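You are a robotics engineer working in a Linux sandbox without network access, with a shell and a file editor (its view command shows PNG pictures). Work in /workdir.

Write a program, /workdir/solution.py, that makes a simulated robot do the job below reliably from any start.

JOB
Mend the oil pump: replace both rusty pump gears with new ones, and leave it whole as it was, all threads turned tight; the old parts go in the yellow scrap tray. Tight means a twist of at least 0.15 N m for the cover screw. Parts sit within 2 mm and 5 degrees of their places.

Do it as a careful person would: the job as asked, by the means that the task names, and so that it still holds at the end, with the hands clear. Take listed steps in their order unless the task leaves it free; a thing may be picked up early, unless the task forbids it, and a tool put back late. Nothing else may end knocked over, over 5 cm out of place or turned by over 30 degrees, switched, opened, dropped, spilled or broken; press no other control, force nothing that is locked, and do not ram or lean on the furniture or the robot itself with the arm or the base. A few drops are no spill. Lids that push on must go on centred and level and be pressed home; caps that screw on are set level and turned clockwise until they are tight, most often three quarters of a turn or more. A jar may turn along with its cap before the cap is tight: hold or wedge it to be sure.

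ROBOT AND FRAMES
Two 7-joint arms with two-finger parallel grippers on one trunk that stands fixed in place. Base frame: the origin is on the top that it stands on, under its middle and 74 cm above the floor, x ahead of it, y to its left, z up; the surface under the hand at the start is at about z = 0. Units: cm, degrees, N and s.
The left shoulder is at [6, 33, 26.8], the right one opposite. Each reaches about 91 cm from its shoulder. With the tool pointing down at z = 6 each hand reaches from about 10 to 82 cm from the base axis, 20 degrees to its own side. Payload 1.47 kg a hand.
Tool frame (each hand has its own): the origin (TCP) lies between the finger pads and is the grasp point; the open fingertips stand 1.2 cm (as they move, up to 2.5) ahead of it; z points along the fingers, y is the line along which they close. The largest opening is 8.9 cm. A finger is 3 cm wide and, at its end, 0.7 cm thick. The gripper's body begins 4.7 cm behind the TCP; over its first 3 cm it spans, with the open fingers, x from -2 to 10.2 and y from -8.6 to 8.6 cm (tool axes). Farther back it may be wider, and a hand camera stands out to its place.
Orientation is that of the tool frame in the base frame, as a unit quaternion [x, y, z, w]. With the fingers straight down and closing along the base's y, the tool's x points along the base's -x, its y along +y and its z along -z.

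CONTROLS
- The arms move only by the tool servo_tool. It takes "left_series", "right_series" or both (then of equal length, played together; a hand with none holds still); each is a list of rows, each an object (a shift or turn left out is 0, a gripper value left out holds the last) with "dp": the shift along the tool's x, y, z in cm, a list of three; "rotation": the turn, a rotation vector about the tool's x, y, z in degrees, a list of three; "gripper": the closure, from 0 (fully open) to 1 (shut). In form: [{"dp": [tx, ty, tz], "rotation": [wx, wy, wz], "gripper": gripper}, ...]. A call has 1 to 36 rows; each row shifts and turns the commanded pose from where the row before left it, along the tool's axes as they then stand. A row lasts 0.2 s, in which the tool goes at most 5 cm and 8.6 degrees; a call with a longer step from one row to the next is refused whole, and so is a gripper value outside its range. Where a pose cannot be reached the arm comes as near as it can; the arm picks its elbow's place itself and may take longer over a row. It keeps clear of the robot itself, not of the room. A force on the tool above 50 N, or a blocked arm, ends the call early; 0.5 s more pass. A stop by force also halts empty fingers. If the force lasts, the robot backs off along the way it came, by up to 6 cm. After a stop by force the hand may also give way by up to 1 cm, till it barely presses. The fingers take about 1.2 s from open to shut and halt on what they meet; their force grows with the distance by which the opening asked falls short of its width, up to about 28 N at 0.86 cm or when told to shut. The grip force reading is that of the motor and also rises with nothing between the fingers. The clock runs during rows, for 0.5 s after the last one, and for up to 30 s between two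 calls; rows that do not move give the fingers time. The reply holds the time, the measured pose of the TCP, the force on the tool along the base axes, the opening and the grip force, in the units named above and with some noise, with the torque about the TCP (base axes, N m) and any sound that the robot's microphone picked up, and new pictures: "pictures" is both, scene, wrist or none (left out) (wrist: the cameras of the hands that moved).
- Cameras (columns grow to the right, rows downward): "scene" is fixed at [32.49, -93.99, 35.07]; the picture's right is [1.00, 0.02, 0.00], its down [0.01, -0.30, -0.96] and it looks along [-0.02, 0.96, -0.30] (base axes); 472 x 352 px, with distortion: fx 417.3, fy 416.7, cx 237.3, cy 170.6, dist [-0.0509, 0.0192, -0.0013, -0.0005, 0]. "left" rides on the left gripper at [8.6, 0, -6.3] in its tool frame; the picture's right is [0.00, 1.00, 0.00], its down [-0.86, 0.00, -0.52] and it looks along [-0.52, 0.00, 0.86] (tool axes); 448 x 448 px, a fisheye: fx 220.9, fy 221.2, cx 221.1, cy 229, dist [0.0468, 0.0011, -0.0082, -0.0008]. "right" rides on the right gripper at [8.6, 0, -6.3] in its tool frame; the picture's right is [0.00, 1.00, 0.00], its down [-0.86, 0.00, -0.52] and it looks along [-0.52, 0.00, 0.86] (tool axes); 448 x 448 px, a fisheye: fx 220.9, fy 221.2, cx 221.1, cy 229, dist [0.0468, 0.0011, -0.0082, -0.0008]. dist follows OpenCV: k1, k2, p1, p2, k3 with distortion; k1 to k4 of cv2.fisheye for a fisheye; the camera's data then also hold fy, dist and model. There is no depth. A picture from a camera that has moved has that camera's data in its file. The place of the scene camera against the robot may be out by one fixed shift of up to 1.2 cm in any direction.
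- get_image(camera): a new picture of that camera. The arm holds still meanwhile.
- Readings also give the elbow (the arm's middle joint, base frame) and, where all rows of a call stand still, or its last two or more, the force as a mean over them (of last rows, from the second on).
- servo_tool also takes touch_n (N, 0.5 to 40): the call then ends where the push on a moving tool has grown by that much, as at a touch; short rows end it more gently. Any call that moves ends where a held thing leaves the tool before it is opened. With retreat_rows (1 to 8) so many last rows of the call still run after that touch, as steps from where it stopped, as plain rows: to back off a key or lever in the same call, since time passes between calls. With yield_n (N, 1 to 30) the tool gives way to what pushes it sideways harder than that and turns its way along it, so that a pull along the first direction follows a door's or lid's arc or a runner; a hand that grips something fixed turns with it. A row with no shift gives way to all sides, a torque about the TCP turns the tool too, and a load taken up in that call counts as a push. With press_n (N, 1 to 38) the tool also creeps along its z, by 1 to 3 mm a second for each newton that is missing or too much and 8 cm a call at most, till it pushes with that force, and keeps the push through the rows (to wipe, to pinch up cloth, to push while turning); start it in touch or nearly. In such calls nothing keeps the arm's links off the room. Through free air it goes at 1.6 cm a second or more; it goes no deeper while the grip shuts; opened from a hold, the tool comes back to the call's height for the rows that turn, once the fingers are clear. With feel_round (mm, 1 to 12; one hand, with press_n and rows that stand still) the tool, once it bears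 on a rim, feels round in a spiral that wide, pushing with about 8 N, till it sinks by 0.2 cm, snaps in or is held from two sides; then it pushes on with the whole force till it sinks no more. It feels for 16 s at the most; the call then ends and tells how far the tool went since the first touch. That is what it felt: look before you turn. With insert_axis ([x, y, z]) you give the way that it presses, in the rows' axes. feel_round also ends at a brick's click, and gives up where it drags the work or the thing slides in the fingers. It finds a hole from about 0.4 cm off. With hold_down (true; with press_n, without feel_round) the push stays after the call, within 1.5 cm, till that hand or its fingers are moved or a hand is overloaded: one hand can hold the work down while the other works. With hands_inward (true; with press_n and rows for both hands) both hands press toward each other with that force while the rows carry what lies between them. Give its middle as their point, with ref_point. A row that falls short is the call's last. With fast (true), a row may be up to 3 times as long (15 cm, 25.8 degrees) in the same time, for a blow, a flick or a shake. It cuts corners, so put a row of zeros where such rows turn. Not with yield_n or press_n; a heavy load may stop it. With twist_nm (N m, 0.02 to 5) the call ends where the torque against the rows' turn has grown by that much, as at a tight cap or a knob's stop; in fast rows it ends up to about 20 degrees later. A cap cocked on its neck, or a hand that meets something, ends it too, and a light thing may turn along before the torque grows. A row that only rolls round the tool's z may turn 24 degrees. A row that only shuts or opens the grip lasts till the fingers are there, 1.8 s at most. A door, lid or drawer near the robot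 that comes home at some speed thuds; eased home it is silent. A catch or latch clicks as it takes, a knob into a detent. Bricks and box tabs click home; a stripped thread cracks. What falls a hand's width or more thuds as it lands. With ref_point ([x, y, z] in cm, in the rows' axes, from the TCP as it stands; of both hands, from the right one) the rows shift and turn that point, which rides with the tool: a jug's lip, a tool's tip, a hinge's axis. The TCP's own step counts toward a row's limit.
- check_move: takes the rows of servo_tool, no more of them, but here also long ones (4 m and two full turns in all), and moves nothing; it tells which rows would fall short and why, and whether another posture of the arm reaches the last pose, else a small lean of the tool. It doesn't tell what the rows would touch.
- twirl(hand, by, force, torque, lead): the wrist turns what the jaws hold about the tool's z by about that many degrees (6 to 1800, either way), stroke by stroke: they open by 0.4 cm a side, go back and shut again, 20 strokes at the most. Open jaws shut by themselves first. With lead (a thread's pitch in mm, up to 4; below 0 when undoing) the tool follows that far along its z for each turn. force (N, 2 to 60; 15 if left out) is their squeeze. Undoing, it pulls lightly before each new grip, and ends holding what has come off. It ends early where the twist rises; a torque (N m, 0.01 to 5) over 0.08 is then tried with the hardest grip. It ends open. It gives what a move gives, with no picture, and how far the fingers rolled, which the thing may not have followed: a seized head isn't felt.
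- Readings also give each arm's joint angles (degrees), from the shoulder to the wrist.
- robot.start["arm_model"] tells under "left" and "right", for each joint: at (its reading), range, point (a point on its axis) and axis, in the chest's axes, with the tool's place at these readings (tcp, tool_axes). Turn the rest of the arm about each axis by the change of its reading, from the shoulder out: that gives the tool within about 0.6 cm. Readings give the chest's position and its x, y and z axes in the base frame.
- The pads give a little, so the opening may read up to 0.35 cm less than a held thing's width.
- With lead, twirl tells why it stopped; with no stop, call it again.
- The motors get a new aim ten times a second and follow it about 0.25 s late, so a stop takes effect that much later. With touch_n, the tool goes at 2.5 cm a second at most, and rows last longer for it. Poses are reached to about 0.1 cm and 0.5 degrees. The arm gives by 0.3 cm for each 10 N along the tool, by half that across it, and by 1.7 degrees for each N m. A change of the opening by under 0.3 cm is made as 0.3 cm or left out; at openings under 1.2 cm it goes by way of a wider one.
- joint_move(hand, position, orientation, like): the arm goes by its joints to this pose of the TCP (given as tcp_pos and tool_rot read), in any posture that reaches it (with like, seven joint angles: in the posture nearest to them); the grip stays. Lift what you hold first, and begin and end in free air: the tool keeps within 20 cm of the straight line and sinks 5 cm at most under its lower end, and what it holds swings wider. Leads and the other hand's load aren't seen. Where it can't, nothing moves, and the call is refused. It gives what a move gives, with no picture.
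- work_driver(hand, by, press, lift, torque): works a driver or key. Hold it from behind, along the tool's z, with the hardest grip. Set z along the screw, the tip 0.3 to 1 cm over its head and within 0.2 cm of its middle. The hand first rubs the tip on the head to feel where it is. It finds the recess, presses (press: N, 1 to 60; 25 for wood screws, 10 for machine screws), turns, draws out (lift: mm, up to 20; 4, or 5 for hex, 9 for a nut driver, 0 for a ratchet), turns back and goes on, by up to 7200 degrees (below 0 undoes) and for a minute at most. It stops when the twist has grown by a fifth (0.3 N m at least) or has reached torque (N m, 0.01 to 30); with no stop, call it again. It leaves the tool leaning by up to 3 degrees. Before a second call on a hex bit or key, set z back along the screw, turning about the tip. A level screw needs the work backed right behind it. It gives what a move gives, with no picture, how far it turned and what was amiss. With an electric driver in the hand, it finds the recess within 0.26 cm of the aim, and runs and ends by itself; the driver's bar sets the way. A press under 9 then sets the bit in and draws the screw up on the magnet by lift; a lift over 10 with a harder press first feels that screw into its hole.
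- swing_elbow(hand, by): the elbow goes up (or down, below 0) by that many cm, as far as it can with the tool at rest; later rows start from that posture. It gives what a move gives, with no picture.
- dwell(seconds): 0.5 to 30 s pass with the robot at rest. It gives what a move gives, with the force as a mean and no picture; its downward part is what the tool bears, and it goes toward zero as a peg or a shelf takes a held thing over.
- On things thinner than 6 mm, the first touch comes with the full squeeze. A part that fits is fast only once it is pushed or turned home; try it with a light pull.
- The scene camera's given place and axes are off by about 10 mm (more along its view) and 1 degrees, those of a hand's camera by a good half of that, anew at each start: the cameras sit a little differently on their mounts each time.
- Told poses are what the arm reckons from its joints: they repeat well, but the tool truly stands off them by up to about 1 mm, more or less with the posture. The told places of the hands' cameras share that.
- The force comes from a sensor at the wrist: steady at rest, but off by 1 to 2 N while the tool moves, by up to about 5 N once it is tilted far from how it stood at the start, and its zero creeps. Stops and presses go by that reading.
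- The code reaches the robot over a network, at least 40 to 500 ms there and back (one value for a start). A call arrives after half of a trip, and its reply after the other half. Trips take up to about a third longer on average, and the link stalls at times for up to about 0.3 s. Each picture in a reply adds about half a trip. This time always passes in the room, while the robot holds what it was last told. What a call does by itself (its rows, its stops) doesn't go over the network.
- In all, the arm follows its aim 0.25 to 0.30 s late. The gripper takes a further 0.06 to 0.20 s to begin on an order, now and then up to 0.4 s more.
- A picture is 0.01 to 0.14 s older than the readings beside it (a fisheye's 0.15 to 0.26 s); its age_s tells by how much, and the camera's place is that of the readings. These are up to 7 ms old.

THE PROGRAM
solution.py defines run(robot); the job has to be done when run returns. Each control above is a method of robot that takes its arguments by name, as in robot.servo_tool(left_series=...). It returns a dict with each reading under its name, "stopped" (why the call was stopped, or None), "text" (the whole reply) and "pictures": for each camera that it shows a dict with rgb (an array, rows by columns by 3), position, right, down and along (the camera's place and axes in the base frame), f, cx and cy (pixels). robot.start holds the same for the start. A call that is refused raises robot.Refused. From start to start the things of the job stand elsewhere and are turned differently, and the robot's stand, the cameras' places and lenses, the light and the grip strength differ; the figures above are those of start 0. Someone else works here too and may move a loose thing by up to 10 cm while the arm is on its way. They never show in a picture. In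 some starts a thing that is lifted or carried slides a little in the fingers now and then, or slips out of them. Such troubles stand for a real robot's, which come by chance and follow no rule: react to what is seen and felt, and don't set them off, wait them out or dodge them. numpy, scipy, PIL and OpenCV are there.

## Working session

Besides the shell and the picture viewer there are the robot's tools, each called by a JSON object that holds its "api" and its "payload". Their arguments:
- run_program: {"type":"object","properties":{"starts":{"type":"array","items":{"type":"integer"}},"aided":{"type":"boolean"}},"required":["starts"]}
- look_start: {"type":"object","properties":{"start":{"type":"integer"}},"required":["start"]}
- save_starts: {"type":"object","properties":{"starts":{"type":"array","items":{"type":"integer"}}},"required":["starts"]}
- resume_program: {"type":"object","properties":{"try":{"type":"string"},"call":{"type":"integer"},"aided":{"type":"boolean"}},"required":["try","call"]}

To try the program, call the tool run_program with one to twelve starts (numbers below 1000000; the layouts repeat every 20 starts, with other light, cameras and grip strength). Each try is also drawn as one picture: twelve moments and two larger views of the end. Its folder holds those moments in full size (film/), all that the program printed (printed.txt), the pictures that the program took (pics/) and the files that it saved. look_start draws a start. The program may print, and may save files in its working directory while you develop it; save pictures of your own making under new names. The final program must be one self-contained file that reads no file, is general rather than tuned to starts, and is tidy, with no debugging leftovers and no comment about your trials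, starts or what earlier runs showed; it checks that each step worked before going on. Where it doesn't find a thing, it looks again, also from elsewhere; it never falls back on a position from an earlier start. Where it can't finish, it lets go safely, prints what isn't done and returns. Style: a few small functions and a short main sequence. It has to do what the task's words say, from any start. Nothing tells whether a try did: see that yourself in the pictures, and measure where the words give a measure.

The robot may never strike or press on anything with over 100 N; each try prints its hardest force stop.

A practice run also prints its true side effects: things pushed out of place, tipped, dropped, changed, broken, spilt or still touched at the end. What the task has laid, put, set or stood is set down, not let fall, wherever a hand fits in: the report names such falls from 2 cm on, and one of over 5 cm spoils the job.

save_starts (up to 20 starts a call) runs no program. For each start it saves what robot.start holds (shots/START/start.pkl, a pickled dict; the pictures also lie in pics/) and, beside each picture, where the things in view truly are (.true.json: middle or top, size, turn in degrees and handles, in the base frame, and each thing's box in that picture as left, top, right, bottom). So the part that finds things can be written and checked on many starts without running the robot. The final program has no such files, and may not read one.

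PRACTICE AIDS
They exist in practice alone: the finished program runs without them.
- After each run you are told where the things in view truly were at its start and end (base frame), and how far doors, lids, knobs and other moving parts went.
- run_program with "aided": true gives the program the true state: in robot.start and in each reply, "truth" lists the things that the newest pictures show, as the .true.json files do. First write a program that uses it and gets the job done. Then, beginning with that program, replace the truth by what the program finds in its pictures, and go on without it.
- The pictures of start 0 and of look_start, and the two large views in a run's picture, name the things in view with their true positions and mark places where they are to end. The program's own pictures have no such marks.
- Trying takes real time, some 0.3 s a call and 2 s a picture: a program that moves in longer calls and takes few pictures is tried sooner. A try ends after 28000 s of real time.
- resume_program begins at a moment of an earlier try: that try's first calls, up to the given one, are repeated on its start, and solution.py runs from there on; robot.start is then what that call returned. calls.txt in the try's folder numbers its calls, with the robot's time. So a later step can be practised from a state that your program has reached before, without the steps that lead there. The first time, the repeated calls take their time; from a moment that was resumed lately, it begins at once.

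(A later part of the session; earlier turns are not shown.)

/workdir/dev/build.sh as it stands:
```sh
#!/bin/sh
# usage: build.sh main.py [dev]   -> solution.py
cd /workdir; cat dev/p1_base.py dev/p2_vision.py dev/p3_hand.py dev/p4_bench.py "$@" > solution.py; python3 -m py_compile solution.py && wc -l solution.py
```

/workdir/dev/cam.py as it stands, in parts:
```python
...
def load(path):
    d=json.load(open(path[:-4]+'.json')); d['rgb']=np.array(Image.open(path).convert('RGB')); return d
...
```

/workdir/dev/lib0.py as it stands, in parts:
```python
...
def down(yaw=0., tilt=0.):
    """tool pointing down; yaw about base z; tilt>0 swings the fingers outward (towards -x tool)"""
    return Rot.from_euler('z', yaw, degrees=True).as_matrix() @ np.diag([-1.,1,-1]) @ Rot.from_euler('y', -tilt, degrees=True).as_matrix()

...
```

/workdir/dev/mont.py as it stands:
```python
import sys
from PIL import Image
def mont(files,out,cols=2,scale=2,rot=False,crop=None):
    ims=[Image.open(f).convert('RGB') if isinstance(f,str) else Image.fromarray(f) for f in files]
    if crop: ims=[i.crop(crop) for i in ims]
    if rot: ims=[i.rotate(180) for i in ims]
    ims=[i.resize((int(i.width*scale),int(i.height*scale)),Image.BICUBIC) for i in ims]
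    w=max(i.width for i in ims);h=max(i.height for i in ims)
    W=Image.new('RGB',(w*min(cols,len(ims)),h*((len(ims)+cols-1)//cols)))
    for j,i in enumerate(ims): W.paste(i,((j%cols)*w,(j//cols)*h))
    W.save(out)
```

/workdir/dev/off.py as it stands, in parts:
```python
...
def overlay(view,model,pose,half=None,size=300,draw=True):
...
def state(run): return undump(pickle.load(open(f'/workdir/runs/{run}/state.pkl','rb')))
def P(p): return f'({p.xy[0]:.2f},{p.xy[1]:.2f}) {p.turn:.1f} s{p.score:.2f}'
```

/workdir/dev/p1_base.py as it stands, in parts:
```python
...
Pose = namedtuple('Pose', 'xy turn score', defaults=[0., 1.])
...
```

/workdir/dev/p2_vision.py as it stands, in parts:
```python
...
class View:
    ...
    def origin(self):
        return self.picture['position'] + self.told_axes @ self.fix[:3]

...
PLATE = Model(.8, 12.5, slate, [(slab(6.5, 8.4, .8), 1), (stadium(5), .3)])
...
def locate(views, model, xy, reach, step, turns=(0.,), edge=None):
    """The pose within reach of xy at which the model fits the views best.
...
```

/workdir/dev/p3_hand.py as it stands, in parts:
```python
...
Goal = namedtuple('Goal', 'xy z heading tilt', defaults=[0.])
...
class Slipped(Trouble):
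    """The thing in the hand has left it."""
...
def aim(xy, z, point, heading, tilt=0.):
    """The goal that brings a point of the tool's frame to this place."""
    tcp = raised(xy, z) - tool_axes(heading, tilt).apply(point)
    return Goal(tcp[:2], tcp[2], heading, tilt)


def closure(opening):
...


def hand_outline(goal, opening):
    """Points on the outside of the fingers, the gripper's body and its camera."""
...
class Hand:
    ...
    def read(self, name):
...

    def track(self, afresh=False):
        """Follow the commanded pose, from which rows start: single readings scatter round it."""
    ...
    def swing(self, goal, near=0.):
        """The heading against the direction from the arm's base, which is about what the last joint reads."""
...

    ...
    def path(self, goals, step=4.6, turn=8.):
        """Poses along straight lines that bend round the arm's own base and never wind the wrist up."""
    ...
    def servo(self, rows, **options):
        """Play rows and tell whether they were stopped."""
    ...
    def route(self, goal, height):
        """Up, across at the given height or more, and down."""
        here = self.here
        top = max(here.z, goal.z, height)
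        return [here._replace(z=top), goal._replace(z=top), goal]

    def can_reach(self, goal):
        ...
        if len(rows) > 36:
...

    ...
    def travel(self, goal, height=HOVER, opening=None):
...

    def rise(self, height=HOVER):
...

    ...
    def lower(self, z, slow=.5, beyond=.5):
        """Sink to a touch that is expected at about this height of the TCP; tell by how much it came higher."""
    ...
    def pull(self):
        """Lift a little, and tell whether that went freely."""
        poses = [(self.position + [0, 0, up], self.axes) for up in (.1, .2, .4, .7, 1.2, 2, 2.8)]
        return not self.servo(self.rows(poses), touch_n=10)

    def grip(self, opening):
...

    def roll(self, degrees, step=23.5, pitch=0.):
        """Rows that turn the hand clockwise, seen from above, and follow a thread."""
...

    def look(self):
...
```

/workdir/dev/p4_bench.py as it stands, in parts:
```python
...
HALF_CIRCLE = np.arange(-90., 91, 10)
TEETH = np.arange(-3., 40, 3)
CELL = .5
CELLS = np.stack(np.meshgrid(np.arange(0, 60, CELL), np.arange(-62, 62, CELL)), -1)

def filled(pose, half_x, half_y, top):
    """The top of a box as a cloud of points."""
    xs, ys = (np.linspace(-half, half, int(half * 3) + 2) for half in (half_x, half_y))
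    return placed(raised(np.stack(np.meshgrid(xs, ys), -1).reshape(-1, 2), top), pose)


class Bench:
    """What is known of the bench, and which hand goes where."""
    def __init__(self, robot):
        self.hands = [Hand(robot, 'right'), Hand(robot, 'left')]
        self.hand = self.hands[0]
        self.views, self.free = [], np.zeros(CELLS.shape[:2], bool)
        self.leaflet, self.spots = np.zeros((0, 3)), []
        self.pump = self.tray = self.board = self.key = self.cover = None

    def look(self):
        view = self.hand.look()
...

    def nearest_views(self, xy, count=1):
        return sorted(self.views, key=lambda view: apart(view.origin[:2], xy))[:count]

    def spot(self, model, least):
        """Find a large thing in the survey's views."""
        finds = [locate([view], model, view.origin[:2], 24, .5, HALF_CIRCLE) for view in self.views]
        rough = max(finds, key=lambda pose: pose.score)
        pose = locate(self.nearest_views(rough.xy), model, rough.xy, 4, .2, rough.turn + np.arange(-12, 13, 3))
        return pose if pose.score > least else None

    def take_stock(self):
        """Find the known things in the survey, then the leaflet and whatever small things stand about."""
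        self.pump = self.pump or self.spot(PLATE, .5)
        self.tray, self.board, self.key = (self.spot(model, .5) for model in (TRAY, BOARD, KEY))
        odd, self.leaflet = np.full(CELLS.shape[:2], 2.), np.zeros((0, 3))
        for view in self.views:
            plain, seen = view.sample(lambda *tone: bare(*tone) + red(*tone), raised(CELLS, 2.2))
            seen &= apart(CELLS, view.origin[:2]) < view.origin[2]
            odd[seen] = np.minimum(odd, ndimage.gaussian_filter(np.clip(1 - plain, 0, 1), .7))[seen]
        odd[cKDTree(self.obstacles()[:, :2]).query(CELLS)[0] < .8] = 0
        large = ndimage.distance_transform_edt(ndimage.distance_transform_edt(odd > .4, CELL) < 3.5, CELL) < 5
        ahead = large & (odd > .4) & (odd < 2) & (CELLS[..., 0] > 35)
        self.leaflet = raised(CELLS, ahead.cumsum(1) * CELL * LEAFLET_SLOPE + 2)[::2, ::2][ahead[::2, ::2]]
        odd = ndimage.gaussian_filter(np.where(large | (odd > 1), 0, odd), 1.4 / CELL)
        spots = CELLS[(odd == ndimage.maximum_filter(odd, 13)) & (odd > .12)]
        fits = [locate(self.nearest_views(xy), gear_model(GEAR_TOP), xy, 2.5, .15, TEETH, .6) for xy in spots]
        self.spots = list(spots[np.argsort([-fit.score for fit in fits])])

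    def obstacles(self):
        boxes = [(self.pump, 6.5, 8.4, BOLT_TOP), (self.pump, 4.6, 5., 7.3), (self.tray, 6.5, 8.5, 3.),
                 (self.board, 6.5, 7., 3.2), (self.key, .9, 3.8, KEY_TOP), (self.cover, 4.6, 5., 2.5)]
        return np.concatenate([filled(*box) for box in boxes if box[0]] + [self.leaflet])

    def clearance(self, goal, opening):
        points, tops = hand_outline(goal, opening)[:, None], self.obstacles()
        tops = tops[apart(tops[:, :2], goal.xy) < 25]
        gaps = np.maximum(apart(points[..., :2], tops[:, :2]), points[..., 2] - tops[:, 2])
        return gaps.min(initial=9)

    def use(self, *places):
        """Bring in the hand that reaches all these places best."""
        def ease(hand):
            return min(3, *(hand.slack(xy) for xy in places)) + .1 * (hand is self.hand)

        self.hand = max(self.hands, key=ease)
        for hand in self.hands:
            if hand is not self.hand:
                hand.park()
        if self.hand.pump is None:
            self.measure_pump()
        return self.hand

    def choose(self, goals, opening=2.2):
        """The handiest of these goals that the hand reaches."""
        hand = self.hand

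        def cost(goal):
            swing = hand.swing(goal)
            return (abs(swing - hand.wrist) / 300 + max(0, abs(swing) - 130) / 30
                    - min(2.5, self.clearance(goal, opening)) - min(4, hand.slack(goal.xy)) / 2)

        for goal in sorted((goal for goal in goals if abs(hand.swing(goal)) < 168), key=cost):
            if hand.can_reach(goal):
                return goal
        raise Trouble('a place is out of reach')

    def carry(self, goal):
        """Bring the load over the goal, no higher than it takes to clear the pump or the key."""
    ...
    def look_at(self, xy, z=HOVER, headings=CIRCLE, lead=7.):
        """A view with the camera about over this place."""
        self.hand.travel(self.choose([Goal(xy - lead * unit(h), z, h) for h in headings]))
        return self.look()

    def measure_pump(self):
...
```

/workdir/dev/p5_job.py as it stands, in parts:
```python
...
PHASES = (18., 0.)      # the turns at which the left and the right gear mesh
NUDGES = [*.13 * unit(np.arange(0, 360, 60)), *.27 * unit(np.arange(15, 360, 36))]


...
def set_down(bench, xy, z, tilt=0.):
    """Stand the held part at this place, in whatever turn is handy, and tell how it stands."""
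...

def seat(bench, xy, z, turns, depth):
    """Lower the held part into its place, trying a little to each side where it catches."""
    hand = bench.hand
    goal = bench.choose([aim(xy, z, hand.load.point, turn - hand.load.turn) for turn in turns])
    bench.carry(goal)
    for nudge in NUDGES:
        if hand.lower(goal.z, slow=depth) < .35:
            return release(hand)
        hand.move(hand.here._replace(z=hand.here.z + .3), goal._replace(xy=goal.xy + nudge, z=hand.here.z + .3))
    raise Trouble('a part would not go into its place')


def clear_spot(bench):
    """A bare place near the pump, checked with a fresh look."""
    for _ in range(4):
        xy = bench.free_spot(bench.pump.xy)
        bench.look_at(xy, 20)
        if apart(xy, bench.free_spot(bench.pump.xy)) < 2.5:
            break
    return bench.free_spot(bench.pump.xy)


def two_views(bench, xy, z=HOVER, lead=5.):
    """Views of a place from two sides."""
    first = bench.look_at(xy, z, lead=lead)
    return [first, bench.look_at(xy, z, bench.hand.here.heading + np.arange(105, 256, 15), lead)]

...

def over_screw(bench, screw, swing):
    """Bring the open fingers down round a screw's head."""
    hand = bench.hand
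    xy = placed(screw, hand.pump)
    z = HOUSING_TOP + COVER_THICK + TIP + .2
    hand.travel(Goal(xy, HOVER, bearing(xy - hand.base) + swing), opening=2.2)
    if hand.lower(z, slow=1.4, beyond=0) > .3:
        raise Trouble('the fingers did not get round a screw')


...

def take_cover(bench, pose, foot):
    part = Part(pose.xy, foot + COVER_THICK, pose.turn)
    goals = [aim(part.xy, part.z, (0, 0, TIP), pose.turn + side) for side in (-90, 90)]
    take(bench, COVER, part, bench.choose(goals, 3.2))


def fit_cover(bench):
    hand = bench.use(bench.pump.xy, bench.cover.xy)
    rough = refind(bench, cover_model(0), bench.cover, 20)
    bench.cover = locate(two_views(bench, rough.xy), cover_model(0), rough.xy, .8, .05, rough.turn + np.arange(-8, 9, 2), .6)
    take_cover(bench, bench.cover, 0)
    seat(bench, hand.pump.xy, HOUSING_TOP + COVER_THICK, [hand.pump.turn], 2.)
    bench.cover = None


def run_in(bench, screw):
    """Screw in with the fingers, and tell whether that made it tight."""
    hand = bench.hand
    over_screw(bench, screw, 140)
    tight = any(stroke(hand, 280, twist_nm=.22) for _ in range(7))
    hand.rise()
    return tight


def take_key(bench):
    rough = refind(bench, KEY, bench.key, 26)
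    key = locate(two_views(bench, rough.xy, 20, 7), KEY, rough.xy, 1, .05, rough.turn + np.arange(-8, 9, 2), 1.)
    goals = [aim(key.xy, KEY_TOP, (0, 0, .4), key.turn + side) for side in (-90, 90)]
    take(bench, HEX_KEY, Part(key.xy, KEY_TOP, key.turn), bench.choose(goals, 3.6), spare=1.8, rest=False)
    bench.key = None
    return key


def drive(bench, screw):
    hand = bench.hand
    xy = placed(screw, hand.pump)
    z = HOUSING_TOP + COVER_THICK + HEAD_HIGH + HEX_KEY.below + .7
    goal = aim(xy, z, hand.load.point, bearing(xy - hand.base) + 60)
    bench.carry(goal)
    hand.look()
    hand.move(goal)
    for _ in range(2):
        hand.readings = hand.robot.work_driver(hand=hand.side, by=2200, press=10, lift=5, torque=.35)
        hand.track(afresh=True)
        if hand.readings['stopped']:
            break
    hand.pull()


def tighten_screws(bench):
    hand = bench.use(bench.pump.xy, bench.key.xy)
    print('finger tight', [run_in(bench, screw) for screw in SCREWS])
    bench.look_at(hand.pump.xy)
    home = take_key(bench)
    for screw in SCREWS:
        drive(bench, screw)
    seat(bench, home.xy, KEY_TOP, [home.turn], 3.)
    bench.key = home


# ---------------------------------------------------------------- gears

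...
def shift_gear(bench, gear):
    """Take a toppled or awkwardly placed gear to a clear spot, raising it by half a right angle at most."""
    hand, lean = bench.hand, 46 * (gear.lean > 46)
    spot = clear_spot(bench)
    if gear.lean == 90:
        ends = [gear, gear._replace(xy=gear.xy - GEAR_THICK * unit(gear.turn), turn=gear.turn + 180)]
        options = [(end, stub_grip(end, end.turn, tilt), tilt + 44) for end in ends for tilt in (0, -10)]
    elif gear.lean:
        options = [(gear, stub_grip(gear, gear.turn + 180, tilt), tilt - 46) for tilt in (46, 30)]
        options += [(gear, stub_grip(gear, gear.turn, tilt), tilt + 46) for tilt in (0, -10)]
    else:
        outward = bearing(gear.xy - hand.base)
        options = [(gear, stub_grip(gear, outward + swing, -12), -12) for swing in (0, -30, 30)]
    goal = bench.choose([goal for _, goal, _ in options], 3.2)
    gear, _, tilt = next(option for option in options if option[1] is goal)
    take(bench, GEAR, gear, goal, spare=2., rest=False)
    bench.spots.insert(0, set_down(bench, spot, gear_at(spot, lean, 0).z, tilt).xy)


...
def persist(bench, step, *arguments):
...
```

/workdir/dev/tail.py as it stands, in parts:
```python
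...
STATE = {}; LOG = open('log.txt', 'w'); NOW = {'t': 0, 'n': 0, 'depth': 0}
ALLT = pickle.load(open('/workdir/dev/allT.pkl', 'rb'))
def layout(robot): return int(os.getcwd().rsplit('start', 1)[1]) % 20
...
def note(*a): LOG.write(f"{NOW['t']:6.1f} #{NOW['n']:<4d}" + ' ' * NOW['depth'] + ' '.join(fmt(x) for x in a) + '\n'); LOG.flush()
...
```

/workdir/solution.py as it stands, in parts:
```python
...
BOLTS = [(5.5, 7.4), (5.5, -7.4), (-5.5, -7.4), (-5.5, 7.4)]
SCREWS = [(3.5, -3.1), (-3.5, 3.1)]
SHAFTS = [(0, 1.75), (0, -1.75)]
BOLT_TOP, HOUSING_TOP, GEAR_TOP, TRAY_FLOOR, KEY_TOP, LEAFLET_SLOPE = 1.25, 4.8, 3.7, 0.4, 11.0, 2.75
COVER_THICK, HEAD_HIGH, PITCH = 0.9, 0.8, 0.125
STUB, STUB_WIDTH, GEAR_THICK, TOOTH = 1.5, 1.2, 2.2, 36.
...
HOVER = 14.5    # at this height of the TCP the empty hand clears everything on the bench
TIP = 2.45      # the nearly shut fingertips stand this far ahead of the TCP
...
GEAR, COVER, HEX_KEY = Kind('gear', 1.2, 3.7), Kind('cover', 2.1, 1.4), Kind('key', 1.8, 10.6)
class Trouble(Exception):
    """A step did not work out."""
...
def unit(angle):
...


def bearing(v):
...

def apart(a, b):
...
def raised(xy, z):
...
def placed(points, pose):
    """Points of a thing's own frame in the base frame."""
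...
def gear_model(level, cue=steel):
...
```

```bash
cd /workdir
grep STOCK runs/021_start10/log.txt | cut -c1-250; for r in 019_start9 019_start2 020_start0 020_start16; do echo == $r; W=230 dev/lg $r "Slipped" 3 0 1;  grep -A40 Slipped runs/$r/log.txt | grep "pic .*\[" | cut -c1-250 | head -2; done; grep -l "slid\|slip" runs/*/log.txt
```

```text
  34.2 #20   STOCK None P([ 28.3 -45.2],36.88,0.95) P([36.52  0.46],1.52,0.84) P([39.86  0.32],-2.33,0.90) [19.5 -5. ] [28. 10.]
  77.3 #40   STOCK P([ 27.16 -24.61],0.23,0.51) P([ 28.28 -45.18],36.75,0.95) P([36.51  0.48],0.32,0.84) P([39.85  0.33],0.24,0.90) [19.5 -5. ] [28. 10.] [ 27.  -14.5]
== 019_start9
 214.2 #101 r 7 t10 [27.11,7.99,11.15] h89.8 w 2.07 F [0.20,0.60,-2.30] Tz -0.01 
 214.2 #101 > set_down [42. 8.] 0.90
 216.2 #103 r 5 [39.19,8.04,14.51] h77.7 w 0.00 F [0.30,0.90,-0.20] Tz -0.01 STOP5 the held thing lef
 216.2 #103 ! set_down Slipped('a part slipped out of the fingers')
 217.4 #105   pic right new gear[35.8, 17.6, 2.1]y-52T90 cover[32.8, 15.0, 3.4]y8T142 cover screw[33.0, 22.9, 3.8]y-79T77 cover screw[41.0, 12.4, 0.6]y86T77 rusty gear[27.2, 9.8, 3.7]y-90 rusty gear[27.2, 6.2, 3.7]y-72
== 019_start2
 280.4 #138 l 7 t10 [27.23,26.20,10.34] h-90.0 w 1.19 F [-0.50,0.30,-2.00] Tz 0.00 
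 280.4 #138 > set_down [19.3 -8.57] 4.10
 282.4 #140 l 10 [25.12,16.81,14.52] h246.0 w 0.00 F [-0.60,-0.10,0.00] Tz 0.01 STOP5 the held thing lef
 282.4 #140 ! set_down Slipped('a part slipped out of the fingers')
 283.5 #142   pic left rusty gear[27.3, 28.8, 4.8]y-9T94
== 020_start0
 605.0 #285 r 7 t10 [37.82,2.89,9.08] h45.0 w 1.16 F [-0.20,0.20,-1.90] Tz -0.02 
 605.0 #285 > seat [ 27.17 -13.72] 4.80 arr(10,) 2.60
 607.7 #287 r 7 [30.31,-8.81,13.88] h52.6 w 0.00 F [-0.20,-0.20,0.30] Tz -0.01 STOP6 the held thing lef
 607.7 #287 ! seat Slipped('a part slipped out of the fingers')
 613.5 #292   pic right new gear[34.8, 2.7, 2.2]y-115T135
== 020_start16
 682.9 #333 r 7 t10 [23.43,-13.93,21.26] h56.7 w 1.84 F [-0.10,0.10,-0.40] Tz 0.00 
 682.9 #333 > seat [43.49 -1.09] 11.00 [-26.91] 3.00
 685.5 #335 r 7 [43.54,-1.14,19.57] h63.0 w 0.00 F [0.00,0.20,0.40] Tz 0.01 heard: thud / STOP7 the held thing lef
 685.5 #335 ! seat Slipped('a part slipped out of the fingers')
runs/019_start2/log.txt
runs/019_start9/log.txt
runs/020_start0/log.txt
runs/020_start16/log.txt
```

```bash
cd /workdir; cat > /tmp/a.py <<'E'
exec(open('/workdir/dev/off.py').read())
ims=[]
for run in ('021_start10','020_start10'):
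  S=state(run)
  vs=[v for n,s,v in S['views']][4:6]
  pose=Pose(np.array([27.2,-22.]),0.)
  for v in vs:
    print(run,P(locate([v],PLATE,pose.xy,4,.2,np.arange(-12,13,3))))
    ims+=[overlay(v,PLATE,pose,size=300,draw=False),overlay(v,PLATE,pose,size=300,draw='cue')]
mont(ims,'/tmp/a.png',4,1)
E
python3 /tmp/a.py
```

```text
021_start10 (27.24,-22.06) 0.5 s0.85
021_start10 (27.43,-18.00) 2.8 s0.39
020_start10 (27.21,-22.06) -0.1 s0.85
020_start10 (27.20,-18.00) 2.4 s0.41
```

View /tmp/a.png

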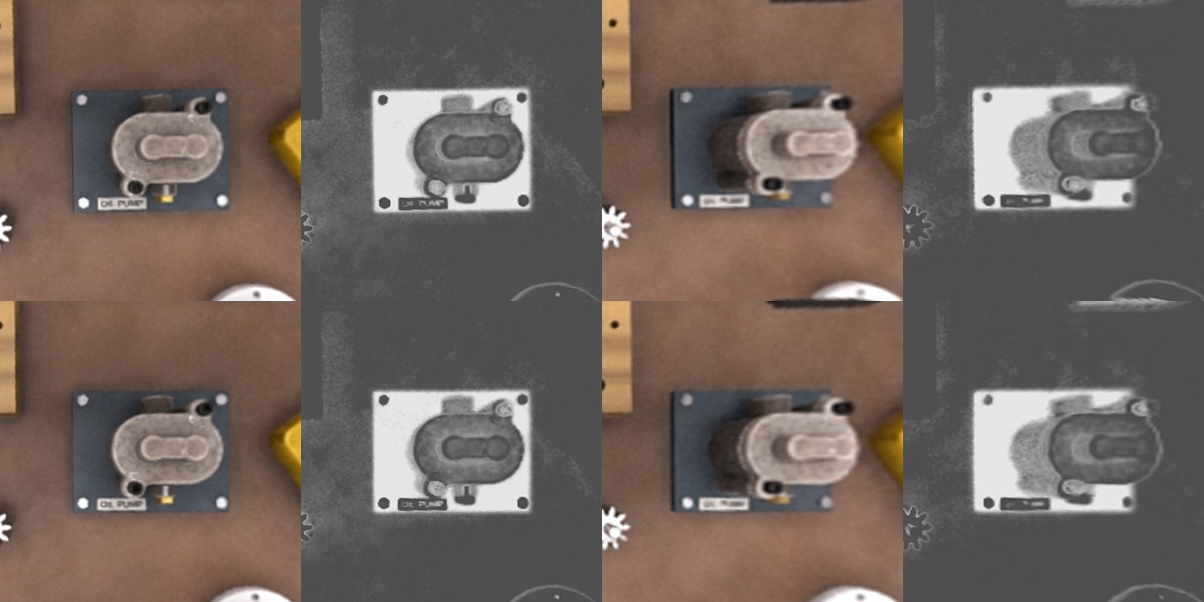

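```bash
cd /workdir; cat > /tmp/a.py <<'E'
exec(open('/workdir/dev/off.py').read())
S=state('021_start10')
for k in (0,6):
  vs=[v for n,s,v in S['views']][k:k+6]
  for v in vs:
    v.fix=np.zeros(6)
    print(v.origin,P(locate([v],PLATE,v.origin[:2],24,.5,HALF_CIRCLE)))
E
python3 /tmp/a.py
```

```text
[26.04 31.94 29.56] (21.28,35.02) -90.0 s0.43
[25.89 13.85 29.46] (18.70,33.22) -90.0 s0.32
[26.05 -4.03 29.55] (26.83,-8.05) 0.5 s0.41
[ 26.22 -31.45  30.16] (27.28,-24.38) -1.3 s0.44
[ 26.06 -13.46  30.11] (27.15,-22.87) -0.1 s0.85
[26.02  4.53 30.21] (27.18,-11.95) 2.7 s0.38
[26.16 31.93 29.49] (21.37,35.01) -90.0 s0.43
[26.08 13.96 29.46] (18.89,33.18) -90.0 s0.31
[26.14 -4.04 29.51] (26.82,-7.92) 2.9 s0.41
[ 25.98 -31.46  30.26] (27.24,-24.30) -2.0 s0.45
[ 25.96 -13.48  30.12] (27.17,-22.87) 0.1 s0.84
[26.01  4.55 30.22] (27.18,-12.02) 2.9 s0.38
```

```bash
cd /workdir; cp -r dev dev_v1; python3 - <<'E'
import re
def sub(f, a, b, n=1):
    s=open(f).read(); assert a in s, (f,a); open(f,'w').write(s.replace(a,b,n))
f='dev/p3_hand.py'
sub(f,'''        """Up, across at the given height or more, and down."""
        here = self.here
        top = max(here.z, goal.z, height)
        return [here._replace(z=top), goal._replace(z=top), goal]
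''','''        """Up, across at the given height or more, and down."""
        return [end._replace(z=max(end.z, height)) for end in (self.here, goal)] + [goal]
''')
sub(f,'''        return not self.servo(self.rows(poses), touch_n=10)
''','''        return not self.servo(self.rows(poses), touch_n=14)

    def feel(self):
        """Feel round for the hole that the load has missed, and push it in."""
        self.servo([{}, {}], press_n=6, feel_round=4)
''')
f='dev/p4_bench.py'
sub(f,'''def filled(pose, half_x, half_y, top):
    """The top of a box as a cloud of points."""
    xs, ys = (np.linspace(-half, half, int(half * 3) + 2) for half in (half_x, half_y))
    return placed(raised(np.stack(np.meshgrid(xs, ys), -1).reshape(-1, 2), top), pose)
''','''# Solids are lists of rounded blocks: middle, half size, radius of the rounding, height.
HOUSING_BLOCKS = [(0, 0, 0, 1.75, 3.25, HOUSING_TOP), (3.5, 0, 1.5, 1.2, 0, 4.5), (-3.5, 0, 2, .6, 0, 4.),
                  *((*xy, 0, 0, 1.05, HOUSING_TOP) for xy in SCREWS)]
PUMP_BLOCKS = [(0, 0, 6.5, 8.4, 0, .8), *HOUSING_BLOCKS, *((*xy, 0, 0, .5, BOLT_TOP) for xy in BOLTS),
               *((*xy, 0, 0, .6, HOUSING_TOP + STUB) for xy in SHAFTS)]
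COVER_BLOCKS = [(0, 0, 0, 1.75, 3.25, COVER_THICK), (0, 0, 0, 1.75, 1.05, 2.5), *((*xy, 0, 0, 1.05, 2.2) for xy in SCREWS)]
TRAY_BLOCKS, BOARD_BLOCKS, KEY_BLOCKS = [(0, 0, 6.5, 8.5, 0, 3.)], [(0, 0, 6.5, 7., 0, 3.2)], [(0, 0, .9, 3.8, 0, KEY_TOP)]


def gaps(points, blocks):
    """How far points lie beside or above the nearest of these placed blocks."""
    offset = points[..., None, :2] - blocks[:, :2]
    local = np.stack([np.sum(offset * unit(blocks[:, 6] + turn), -1) for turn in (0, 90)], -1)
    outside = abs(local) - blocks[:, 2:4]
    beside = apart(np.maximum(outside, 0), 0) + np.minimum(outside.max(-1), 0) - blocks[:, 4]
    return np.maximum(beside, points[..., None, 2] - blocks[:, 5]).min(-1, initial=9)
''')
sub(f,'''        self.leaflet, self.spots = np.zeros((0, 3)), []''','''        self.leaflet, self.spots = [], []''')
sub(f,'''    def nearest_views(self, xy, count=1):
        return sorted(self.views, key=lambda view: apart(view.origin[:2], xy))[:count]

''','')
sub(f,'''        finds = [locate([view], model, view.origin[:2], 24, .5, HALF_CIRCLE) for view in self.views]
        rough = max(finds, key=lambda pose: pose.score)
        pose = locate(self.nearest_views(rough.xy), model, rough.xy, 4, .2, rough.turn + np.arange(-12, 13, 3))
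''','''        finds = [(locate([view], model, view.origin[:2], 24, .5, HALF_CIRCLE), view) for view in self.views]
        rough, view = max(finds, key=lambda find: find[0].score)
        pose = locate([view], model, rough.xy, 4, .2, rough.turn + np.arange(-12, 13, 3))
''')
sub(f,'''np.full(CELLS.shape[:2], 2.), np.zeros((0, 3))''','''np.full(CELLS.shape[:2], 2.), []''')
sub(f,'''        odd[cKDTree(self.obstacles()[:, :2]).query(CELLS)[0] < .8] = 0
''','''        odd[gaps(raised(CELLS, -1), self.obstacles()) < .6] = 0
''')
sub(f,'''        self.leaflet = raised(CELLS, ahead.cumsum(1) * CELL * LEAFLET_SLOPE + 2)[::2, ::2][ahead[::2, ::2]]
''','''        slope = raised(CELLS, ahead.cumsum(1) * CELL * LEAFLET_SLOPE + 3)[::3, ::3][ahead[::3, ::3]]
        self.leaflet = [(x, y, .75, .75, 0, top, 0) for x, y, top in slope if top < 40]
''')
sub(f,'''        fits = [locate(self.nearest_views(xy), gear_model(GEAR_TOP), xy, 2.5, .15, TEETH, .6) for xy in spots]
        self.spots = list(spots[np.argsort([-fit.score for fit in fits])])
''','''        likeness = [max(locate([view], gear_model(GEAR_TOP), xy, 2.5, .15, TEETH, .6).score for view in self.views)
                    for xy in spots]
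        self.spots = list(spots[np.argsort(likeness)[::-1]])
''')
s=open(f).read()
a=s.index('    def obstacles(self):'); b=s.index('    def use(self')
s=s[:a]+'''    def obstacles(self):
        things = [(self.pump, PUMP_BLOCKS, 0), (self.tray, TRAY_BLOCKS, 0), (self.board, BOARD_BLOCKS, 0),
                  (self.key, KEY_BLOCKS, 0), (self.cover, COVER_BLOCKS, self.cover_foot)]
        return np.array([(*placed(block[:2], pose), *block[2:5], block[5] + foot, pose.turn)
                         for pose, blocks, foot in things if pose for block in blocks] + self.leaflet).reshape(-1, 7)

    def clearance(self, goal, opening):
        return gaps(hand_outline(goal, opening), self.obstacles()).min()

'''+s[b:]
s=s.replace('''        self.pump = self.tray = self.board = self.key = self.cover = None
''','''        self.pump = self.tray = self.board = self.key = self.cover = None
        self.cover_foot = HOUSING_TOP
''').replace('''        self.pump = self.pump or self.spot(PLATE, .5)
''','''        if not self.pump:
            self.pump = self.cover = self.spot(PLATE, .5)
''')
s=s.replace('''    def choose(self, goals, opening=2.2):
        """The handiest of these goals that the hand reaches."""''','''    def choose(self, goals, opening=2.2, room=-9.):
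        """The handiest of these goals that the hand reaches with at least this much room round it."""''')
s=s.replace('''        for goal in sorted((goal for goal in goals if abs(hand.swing(goal)) < 168), key=cost):
            if hand.can_reach(goal):''','''        for goal in sorted(goals, key=cost):
            if abs(hand.swing(goal)) < 168 and self.clearance(goal, opening) > room and hand.can_reach(goal):''')
s=s.replace('''self.hand.travel(self.choose([Goal(xy - lead * unit(h), z, h) for h in headings]))
        return self.look()
''','''self.hand.travel(self.choose([Goal(xy - lead * unit(h), z, h) for h in headings], room=.5))
        return self.look()

    def look_round(self, xy):
        """Slanting views of a place from all the sides that the hand gets to."""
        views = []
        for side in bearing(xy - self.hand.base) + np.arange(-150, 151, 60):
            with suppress(Trouble):
                views.append(self.look_at(xy + 11 * unit(side), 16, side + np.arange(-90, 91, 30), 8.6))
        return views
''')
open(f,'w').write(s)
f='dev/p5_job.py'
s=open(f).read()
s=s.replace('''NUDGES = [*.13 * unit(np.arange(0, 360, 60)), *.27 * unit(np.arange(15, 360, 36))]
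''','')
a=s.index('def seat('); b=s.index('def clear_spot')
s=s[:a]+'''def seat(bench, xy, z, turns, depth):
    """Lower the held part into its place and let go. It may have slid down in the fingers by a centimetre."""
    hand = bench.hand
    goal = bench.choose([aim(xy, z, hand.load.point, turn - hand.load.turn) for turn in turns])
    for _ in range(3):
        bench.carry(goal)
        if hand.lower(goal.z, slow=depth) > .25:
            hand.feel()
        if hand.here.z < goal.z + 1.1:
            hand.grip(hand.read('width') + 1.1)
            return goal
        hand.pull()
    raise Trouble('a part would not go into its place')


def press_home(hand, z):
    """Press on the face of a part with the open fingers, and check that it has gone right down."""
    if hand.lower(z) > .2:
        hand.servo([{}] * 8, press_n=10)
    early = hand.here.z - z
    hand.rise()
    if early > .35:
        raise Trouble('a part stands proud of its place')


'''+s[b:]
a=s.index('def over_screw('); b=s.index('def take_cover')
s=s[:a]+'''def spin_screws(bench, sense, strokes=7):
    """Turn both screws with the fingertips; they slip on a head that has come down."""
    hand = bench.hand
    for xy in placed(SCREWS, hand.pump):
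        hand.travel(Goal(xy, HOVER, bearing(xy - hand.base) + 140 * sense), opening=1.9)
        if hand.lower(HOUSING_TOP + COVER_THICK + TIP + .2, slow=1.4, beyond=0) > .4:
            raise Trouble('the fingers did not get round a screw')
        for _ in range(strokes):
            if abs(hand.grip(0) - 1.3) > .3:
                raise Trouble('there is no screw between the fingers')
            hand.servo(hand.roll(280 * sense, pitch=PITCH))
            hand.servo([{'gripper': closure(1.9)}] + hand.roll(-280 * sense, pitch=PITCH))


def lift_cover(bench):
    """Undo the screws and put the cover aside with them still in their holes."""
    hand = bench.use(bench.pump.xy)
    spot = clear_spot(bench)
    spin_screws(bench, -1, 6)
    take_cover(bench, hand.pump, HOUSING_TOP)
    bench.cover = None
    bench.cover, bench.cover_foot = set_down(bench, spot, COVER_THICK), 0


'''+s[b:]
s=s.replace('''    seat(bench, hand.pump.xy, HOUSING_TOP + COVER_THICK, [hand.pump.turn], 2.)
    bench.cover = None
''','''    bench.cover = None
    seat(bench, hand.pump.xy, HOUSING_TOP + COVER_THICK, [hand.pump.turn], 2.)
    bench.cover, bench.cover_foot = hand.pump, HOUSING_TOP
    press_home(hand, HOUSING_TOP + COVER_THICK + TIP)
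''')
a=s.index('def run_in('); b=s.index('def take_key')
s=s[:a]+s[b:]
a=s.index('def drive('); b=s.index('# ---------------------------------------------------------------- gears')
s=s[:a]+'''def drive(bench, screw):
    hand = bench.hand
    xy = placed(screw, hand.pump)
    goal = aim(xy, HOUSING_TOP + COVER_THICK + HEAD_HIGH + HEX_KEY.below, hand.load.point, bearing(xy - hand.base) + 60)
    bench.carry(goal)
    hand.lower(goal.z, slow=1.)
    hand.move(hand.here._replace(z=hand.here.z + .8))
    for _ in range(2):
        hand.readings = hand.robot.work_driver(hand=hand.side, by=2200, press=10, lift=5, torque=.35)
        hand.track(afresh=True)
        if hand.readings['stopped']:
            break
    hand.pull()


def tighten_screws(bench):
    hand = bench.use(bench.pump.xy, bench.key.xy)
    spin_screws(bench, 1, 6)
    home = take_key(bench)
    for screw in SCREWS:
        drive(bench, screw)
    seat(bench, home.xy, KEY_TOP, [home.turn], 3.)
    hand.rise()
    bench.key = home


'''+s[b:]
s=s.replace('''    bench.look_at(hand.pump.xy)


# ---------------------------------------------------------------- the job''','''    press_home(hand, HOUSING_TOP + TIP)
    bench.look_at(hand.pump.xy)


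# ---------------------------------------------------------------- the job''')
s=s.replace("goal = bench.choose([goal for _, goal, _ in options], 3.2)","goal = bench.choose([goal for _, goal, _ in options], 3.2, .2)")
open(f,'w').write(s)
E
cat > dev/x2.py <<'E'
# practice only: let go of parts on purpose and record views of them
RNG = np.random.default_rng()
DROPS = []
_carry = Bench.carry
def _dropcarry(self, goal):
    hand = self.hand
    move = hand.move
    def dropping(*goals, opening=None):
        rows = hand.rows(hand.path(goals))[:36]
        k = min(len(rows) - 1, int(RNG.choice([0, 1, 1, 2, 2, 3])) if RNG.random() < (.8 if hand.load.kind is not GEAR or self.phase == 'old' else .3) else max(0, len(rows) - int(RNG.integers(1, 5))))
        rows[k]['gripper'] = closure(hand.read('width') + 1)
        kind, hand.load = hand.load.kind, None
        hand.servo(rows[:k + 4]); hand.track(afresh=True)
        note('DROP', kind, k, len(rows))
        raise Slipped('let go')
    hand.move = dropping
    try: _carry(self, goal)
    finally: del hand.move
Bench.carry = _dropcarry
def record(bench, name, before):
    hand = bench.hand
    hand.rise(17); hand.grip(9)
    found = None
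    for xy in (hand.here.xy, bench.pump.xy, bench.board.xy, bench.tray.xy):
        with suppress(Trouble):
            bench.look_at(xy, 26)
            T = hand.robot.get_image(camera=hand.side)['truth']
            C = [t for t in T if t['name'] == name and 'centre' in t and all(apart(t['centre'], b['centre']) > .3 or t['tilt'] != b['tilt'] for b in before if b['name'] == name)]
            if C: found = C[0]; break
    before += [t for t in T if 'centre' in t]
    if not found: return note('NOTFOUND', name)
    xy = np.array(found['centre'][:2]) + RNG.normal(0, 2, 2)
    views = bench.look_round(xy)
    T = hand.robot.get_image(camera=hand.side)['truth']
    STATE.setdefault('drops', []).append(dict(name=name, truth=found, all=T, xy=xy, views=views, blocks=bench.obstacles(), pump=hand.pump, spots=list(bench.spots)))
    print(name, found['centre'], found['tilt'], len(views), [(t['centre'], t['tilt']) for t in T if t['name'] == 'cover screw' and 'cover' in name])
def run(robot):
    bench = Bench(robot)
    persist(bench, find_parts)
    before = [t for t in ALLT[layout(robot)] if 'centre' in t]
    C = next(t for t in before if t['name'] == 'pump cover')['centre']
    before += [dict(name='rusty pump gear', centre=[C[0], C[1] + s * 1.75, 3.7], tilt=0) for s in (1, -1)]
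    def key(bench):
        bench.use(bench.pump.xy, bench.key.xy); take_key(bench); drive(bench, SCREWS[0])
    for bench.phase, name, step in [('cover', 'pump cover', (lift_cover,)), ('old', 'rusty pump gear', (scrap_gear, 0)), ('old', 'rusty pump gear', (scrap_gear, 1)),
                       ('new', 'new pump gear', (fit_gear, 0)), ('new', 'new pump gear', (fit_gear, 1)), ('key', 'red hex key', (key,))]:
        try: step[0](bench, *step[1:])
        except Slipped: record(bench, name, before)
        except Trouble as t: print(name, t); bench.hand.load = None; bench.hand.grip(4); bench.hand.rise()
E
dev/build.sh dev/p5_job.py dev/x2.py dev/tail.py; python3 -m pyflakes solution.py 2>/dev/null | head; python3 - <<'E'
exec(open('/workdir/dev/off.py').read())
S=state('021_start10')
class R: pass
b=Bench.__new__(Bench); b.views=[v for n,s,v in S['views']][:6]; b.pump=b.tray=b.board=b.key=b.cover=None; b.cover_foot=4.8
for v in b.views: v.fix=np.zeros(6)
t=time.time(); b.take_stock(); print(time.time()-t,P(b.pump),P(b.tray),P(b.board),P(b.key),b.spots,len(b.leaflet))
t=time.time(); print(b.clearance(Goal(np.array([40.,0]),8,0),2),time.time()-t)
E
```

```text
1066 solution.py
2.503004550933838 (27.19,-22.60) 0.3 s0.88 (28.30,-45.20) 36.9 s0.95 (37.03,-1.36) 0.3 s0.87 (40.62,-1.10) 1.1 s0.92 [array([19.5, -5. ]), array([28., 10.])] 284
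-0.33867567027645606 0.00902700424194336
```

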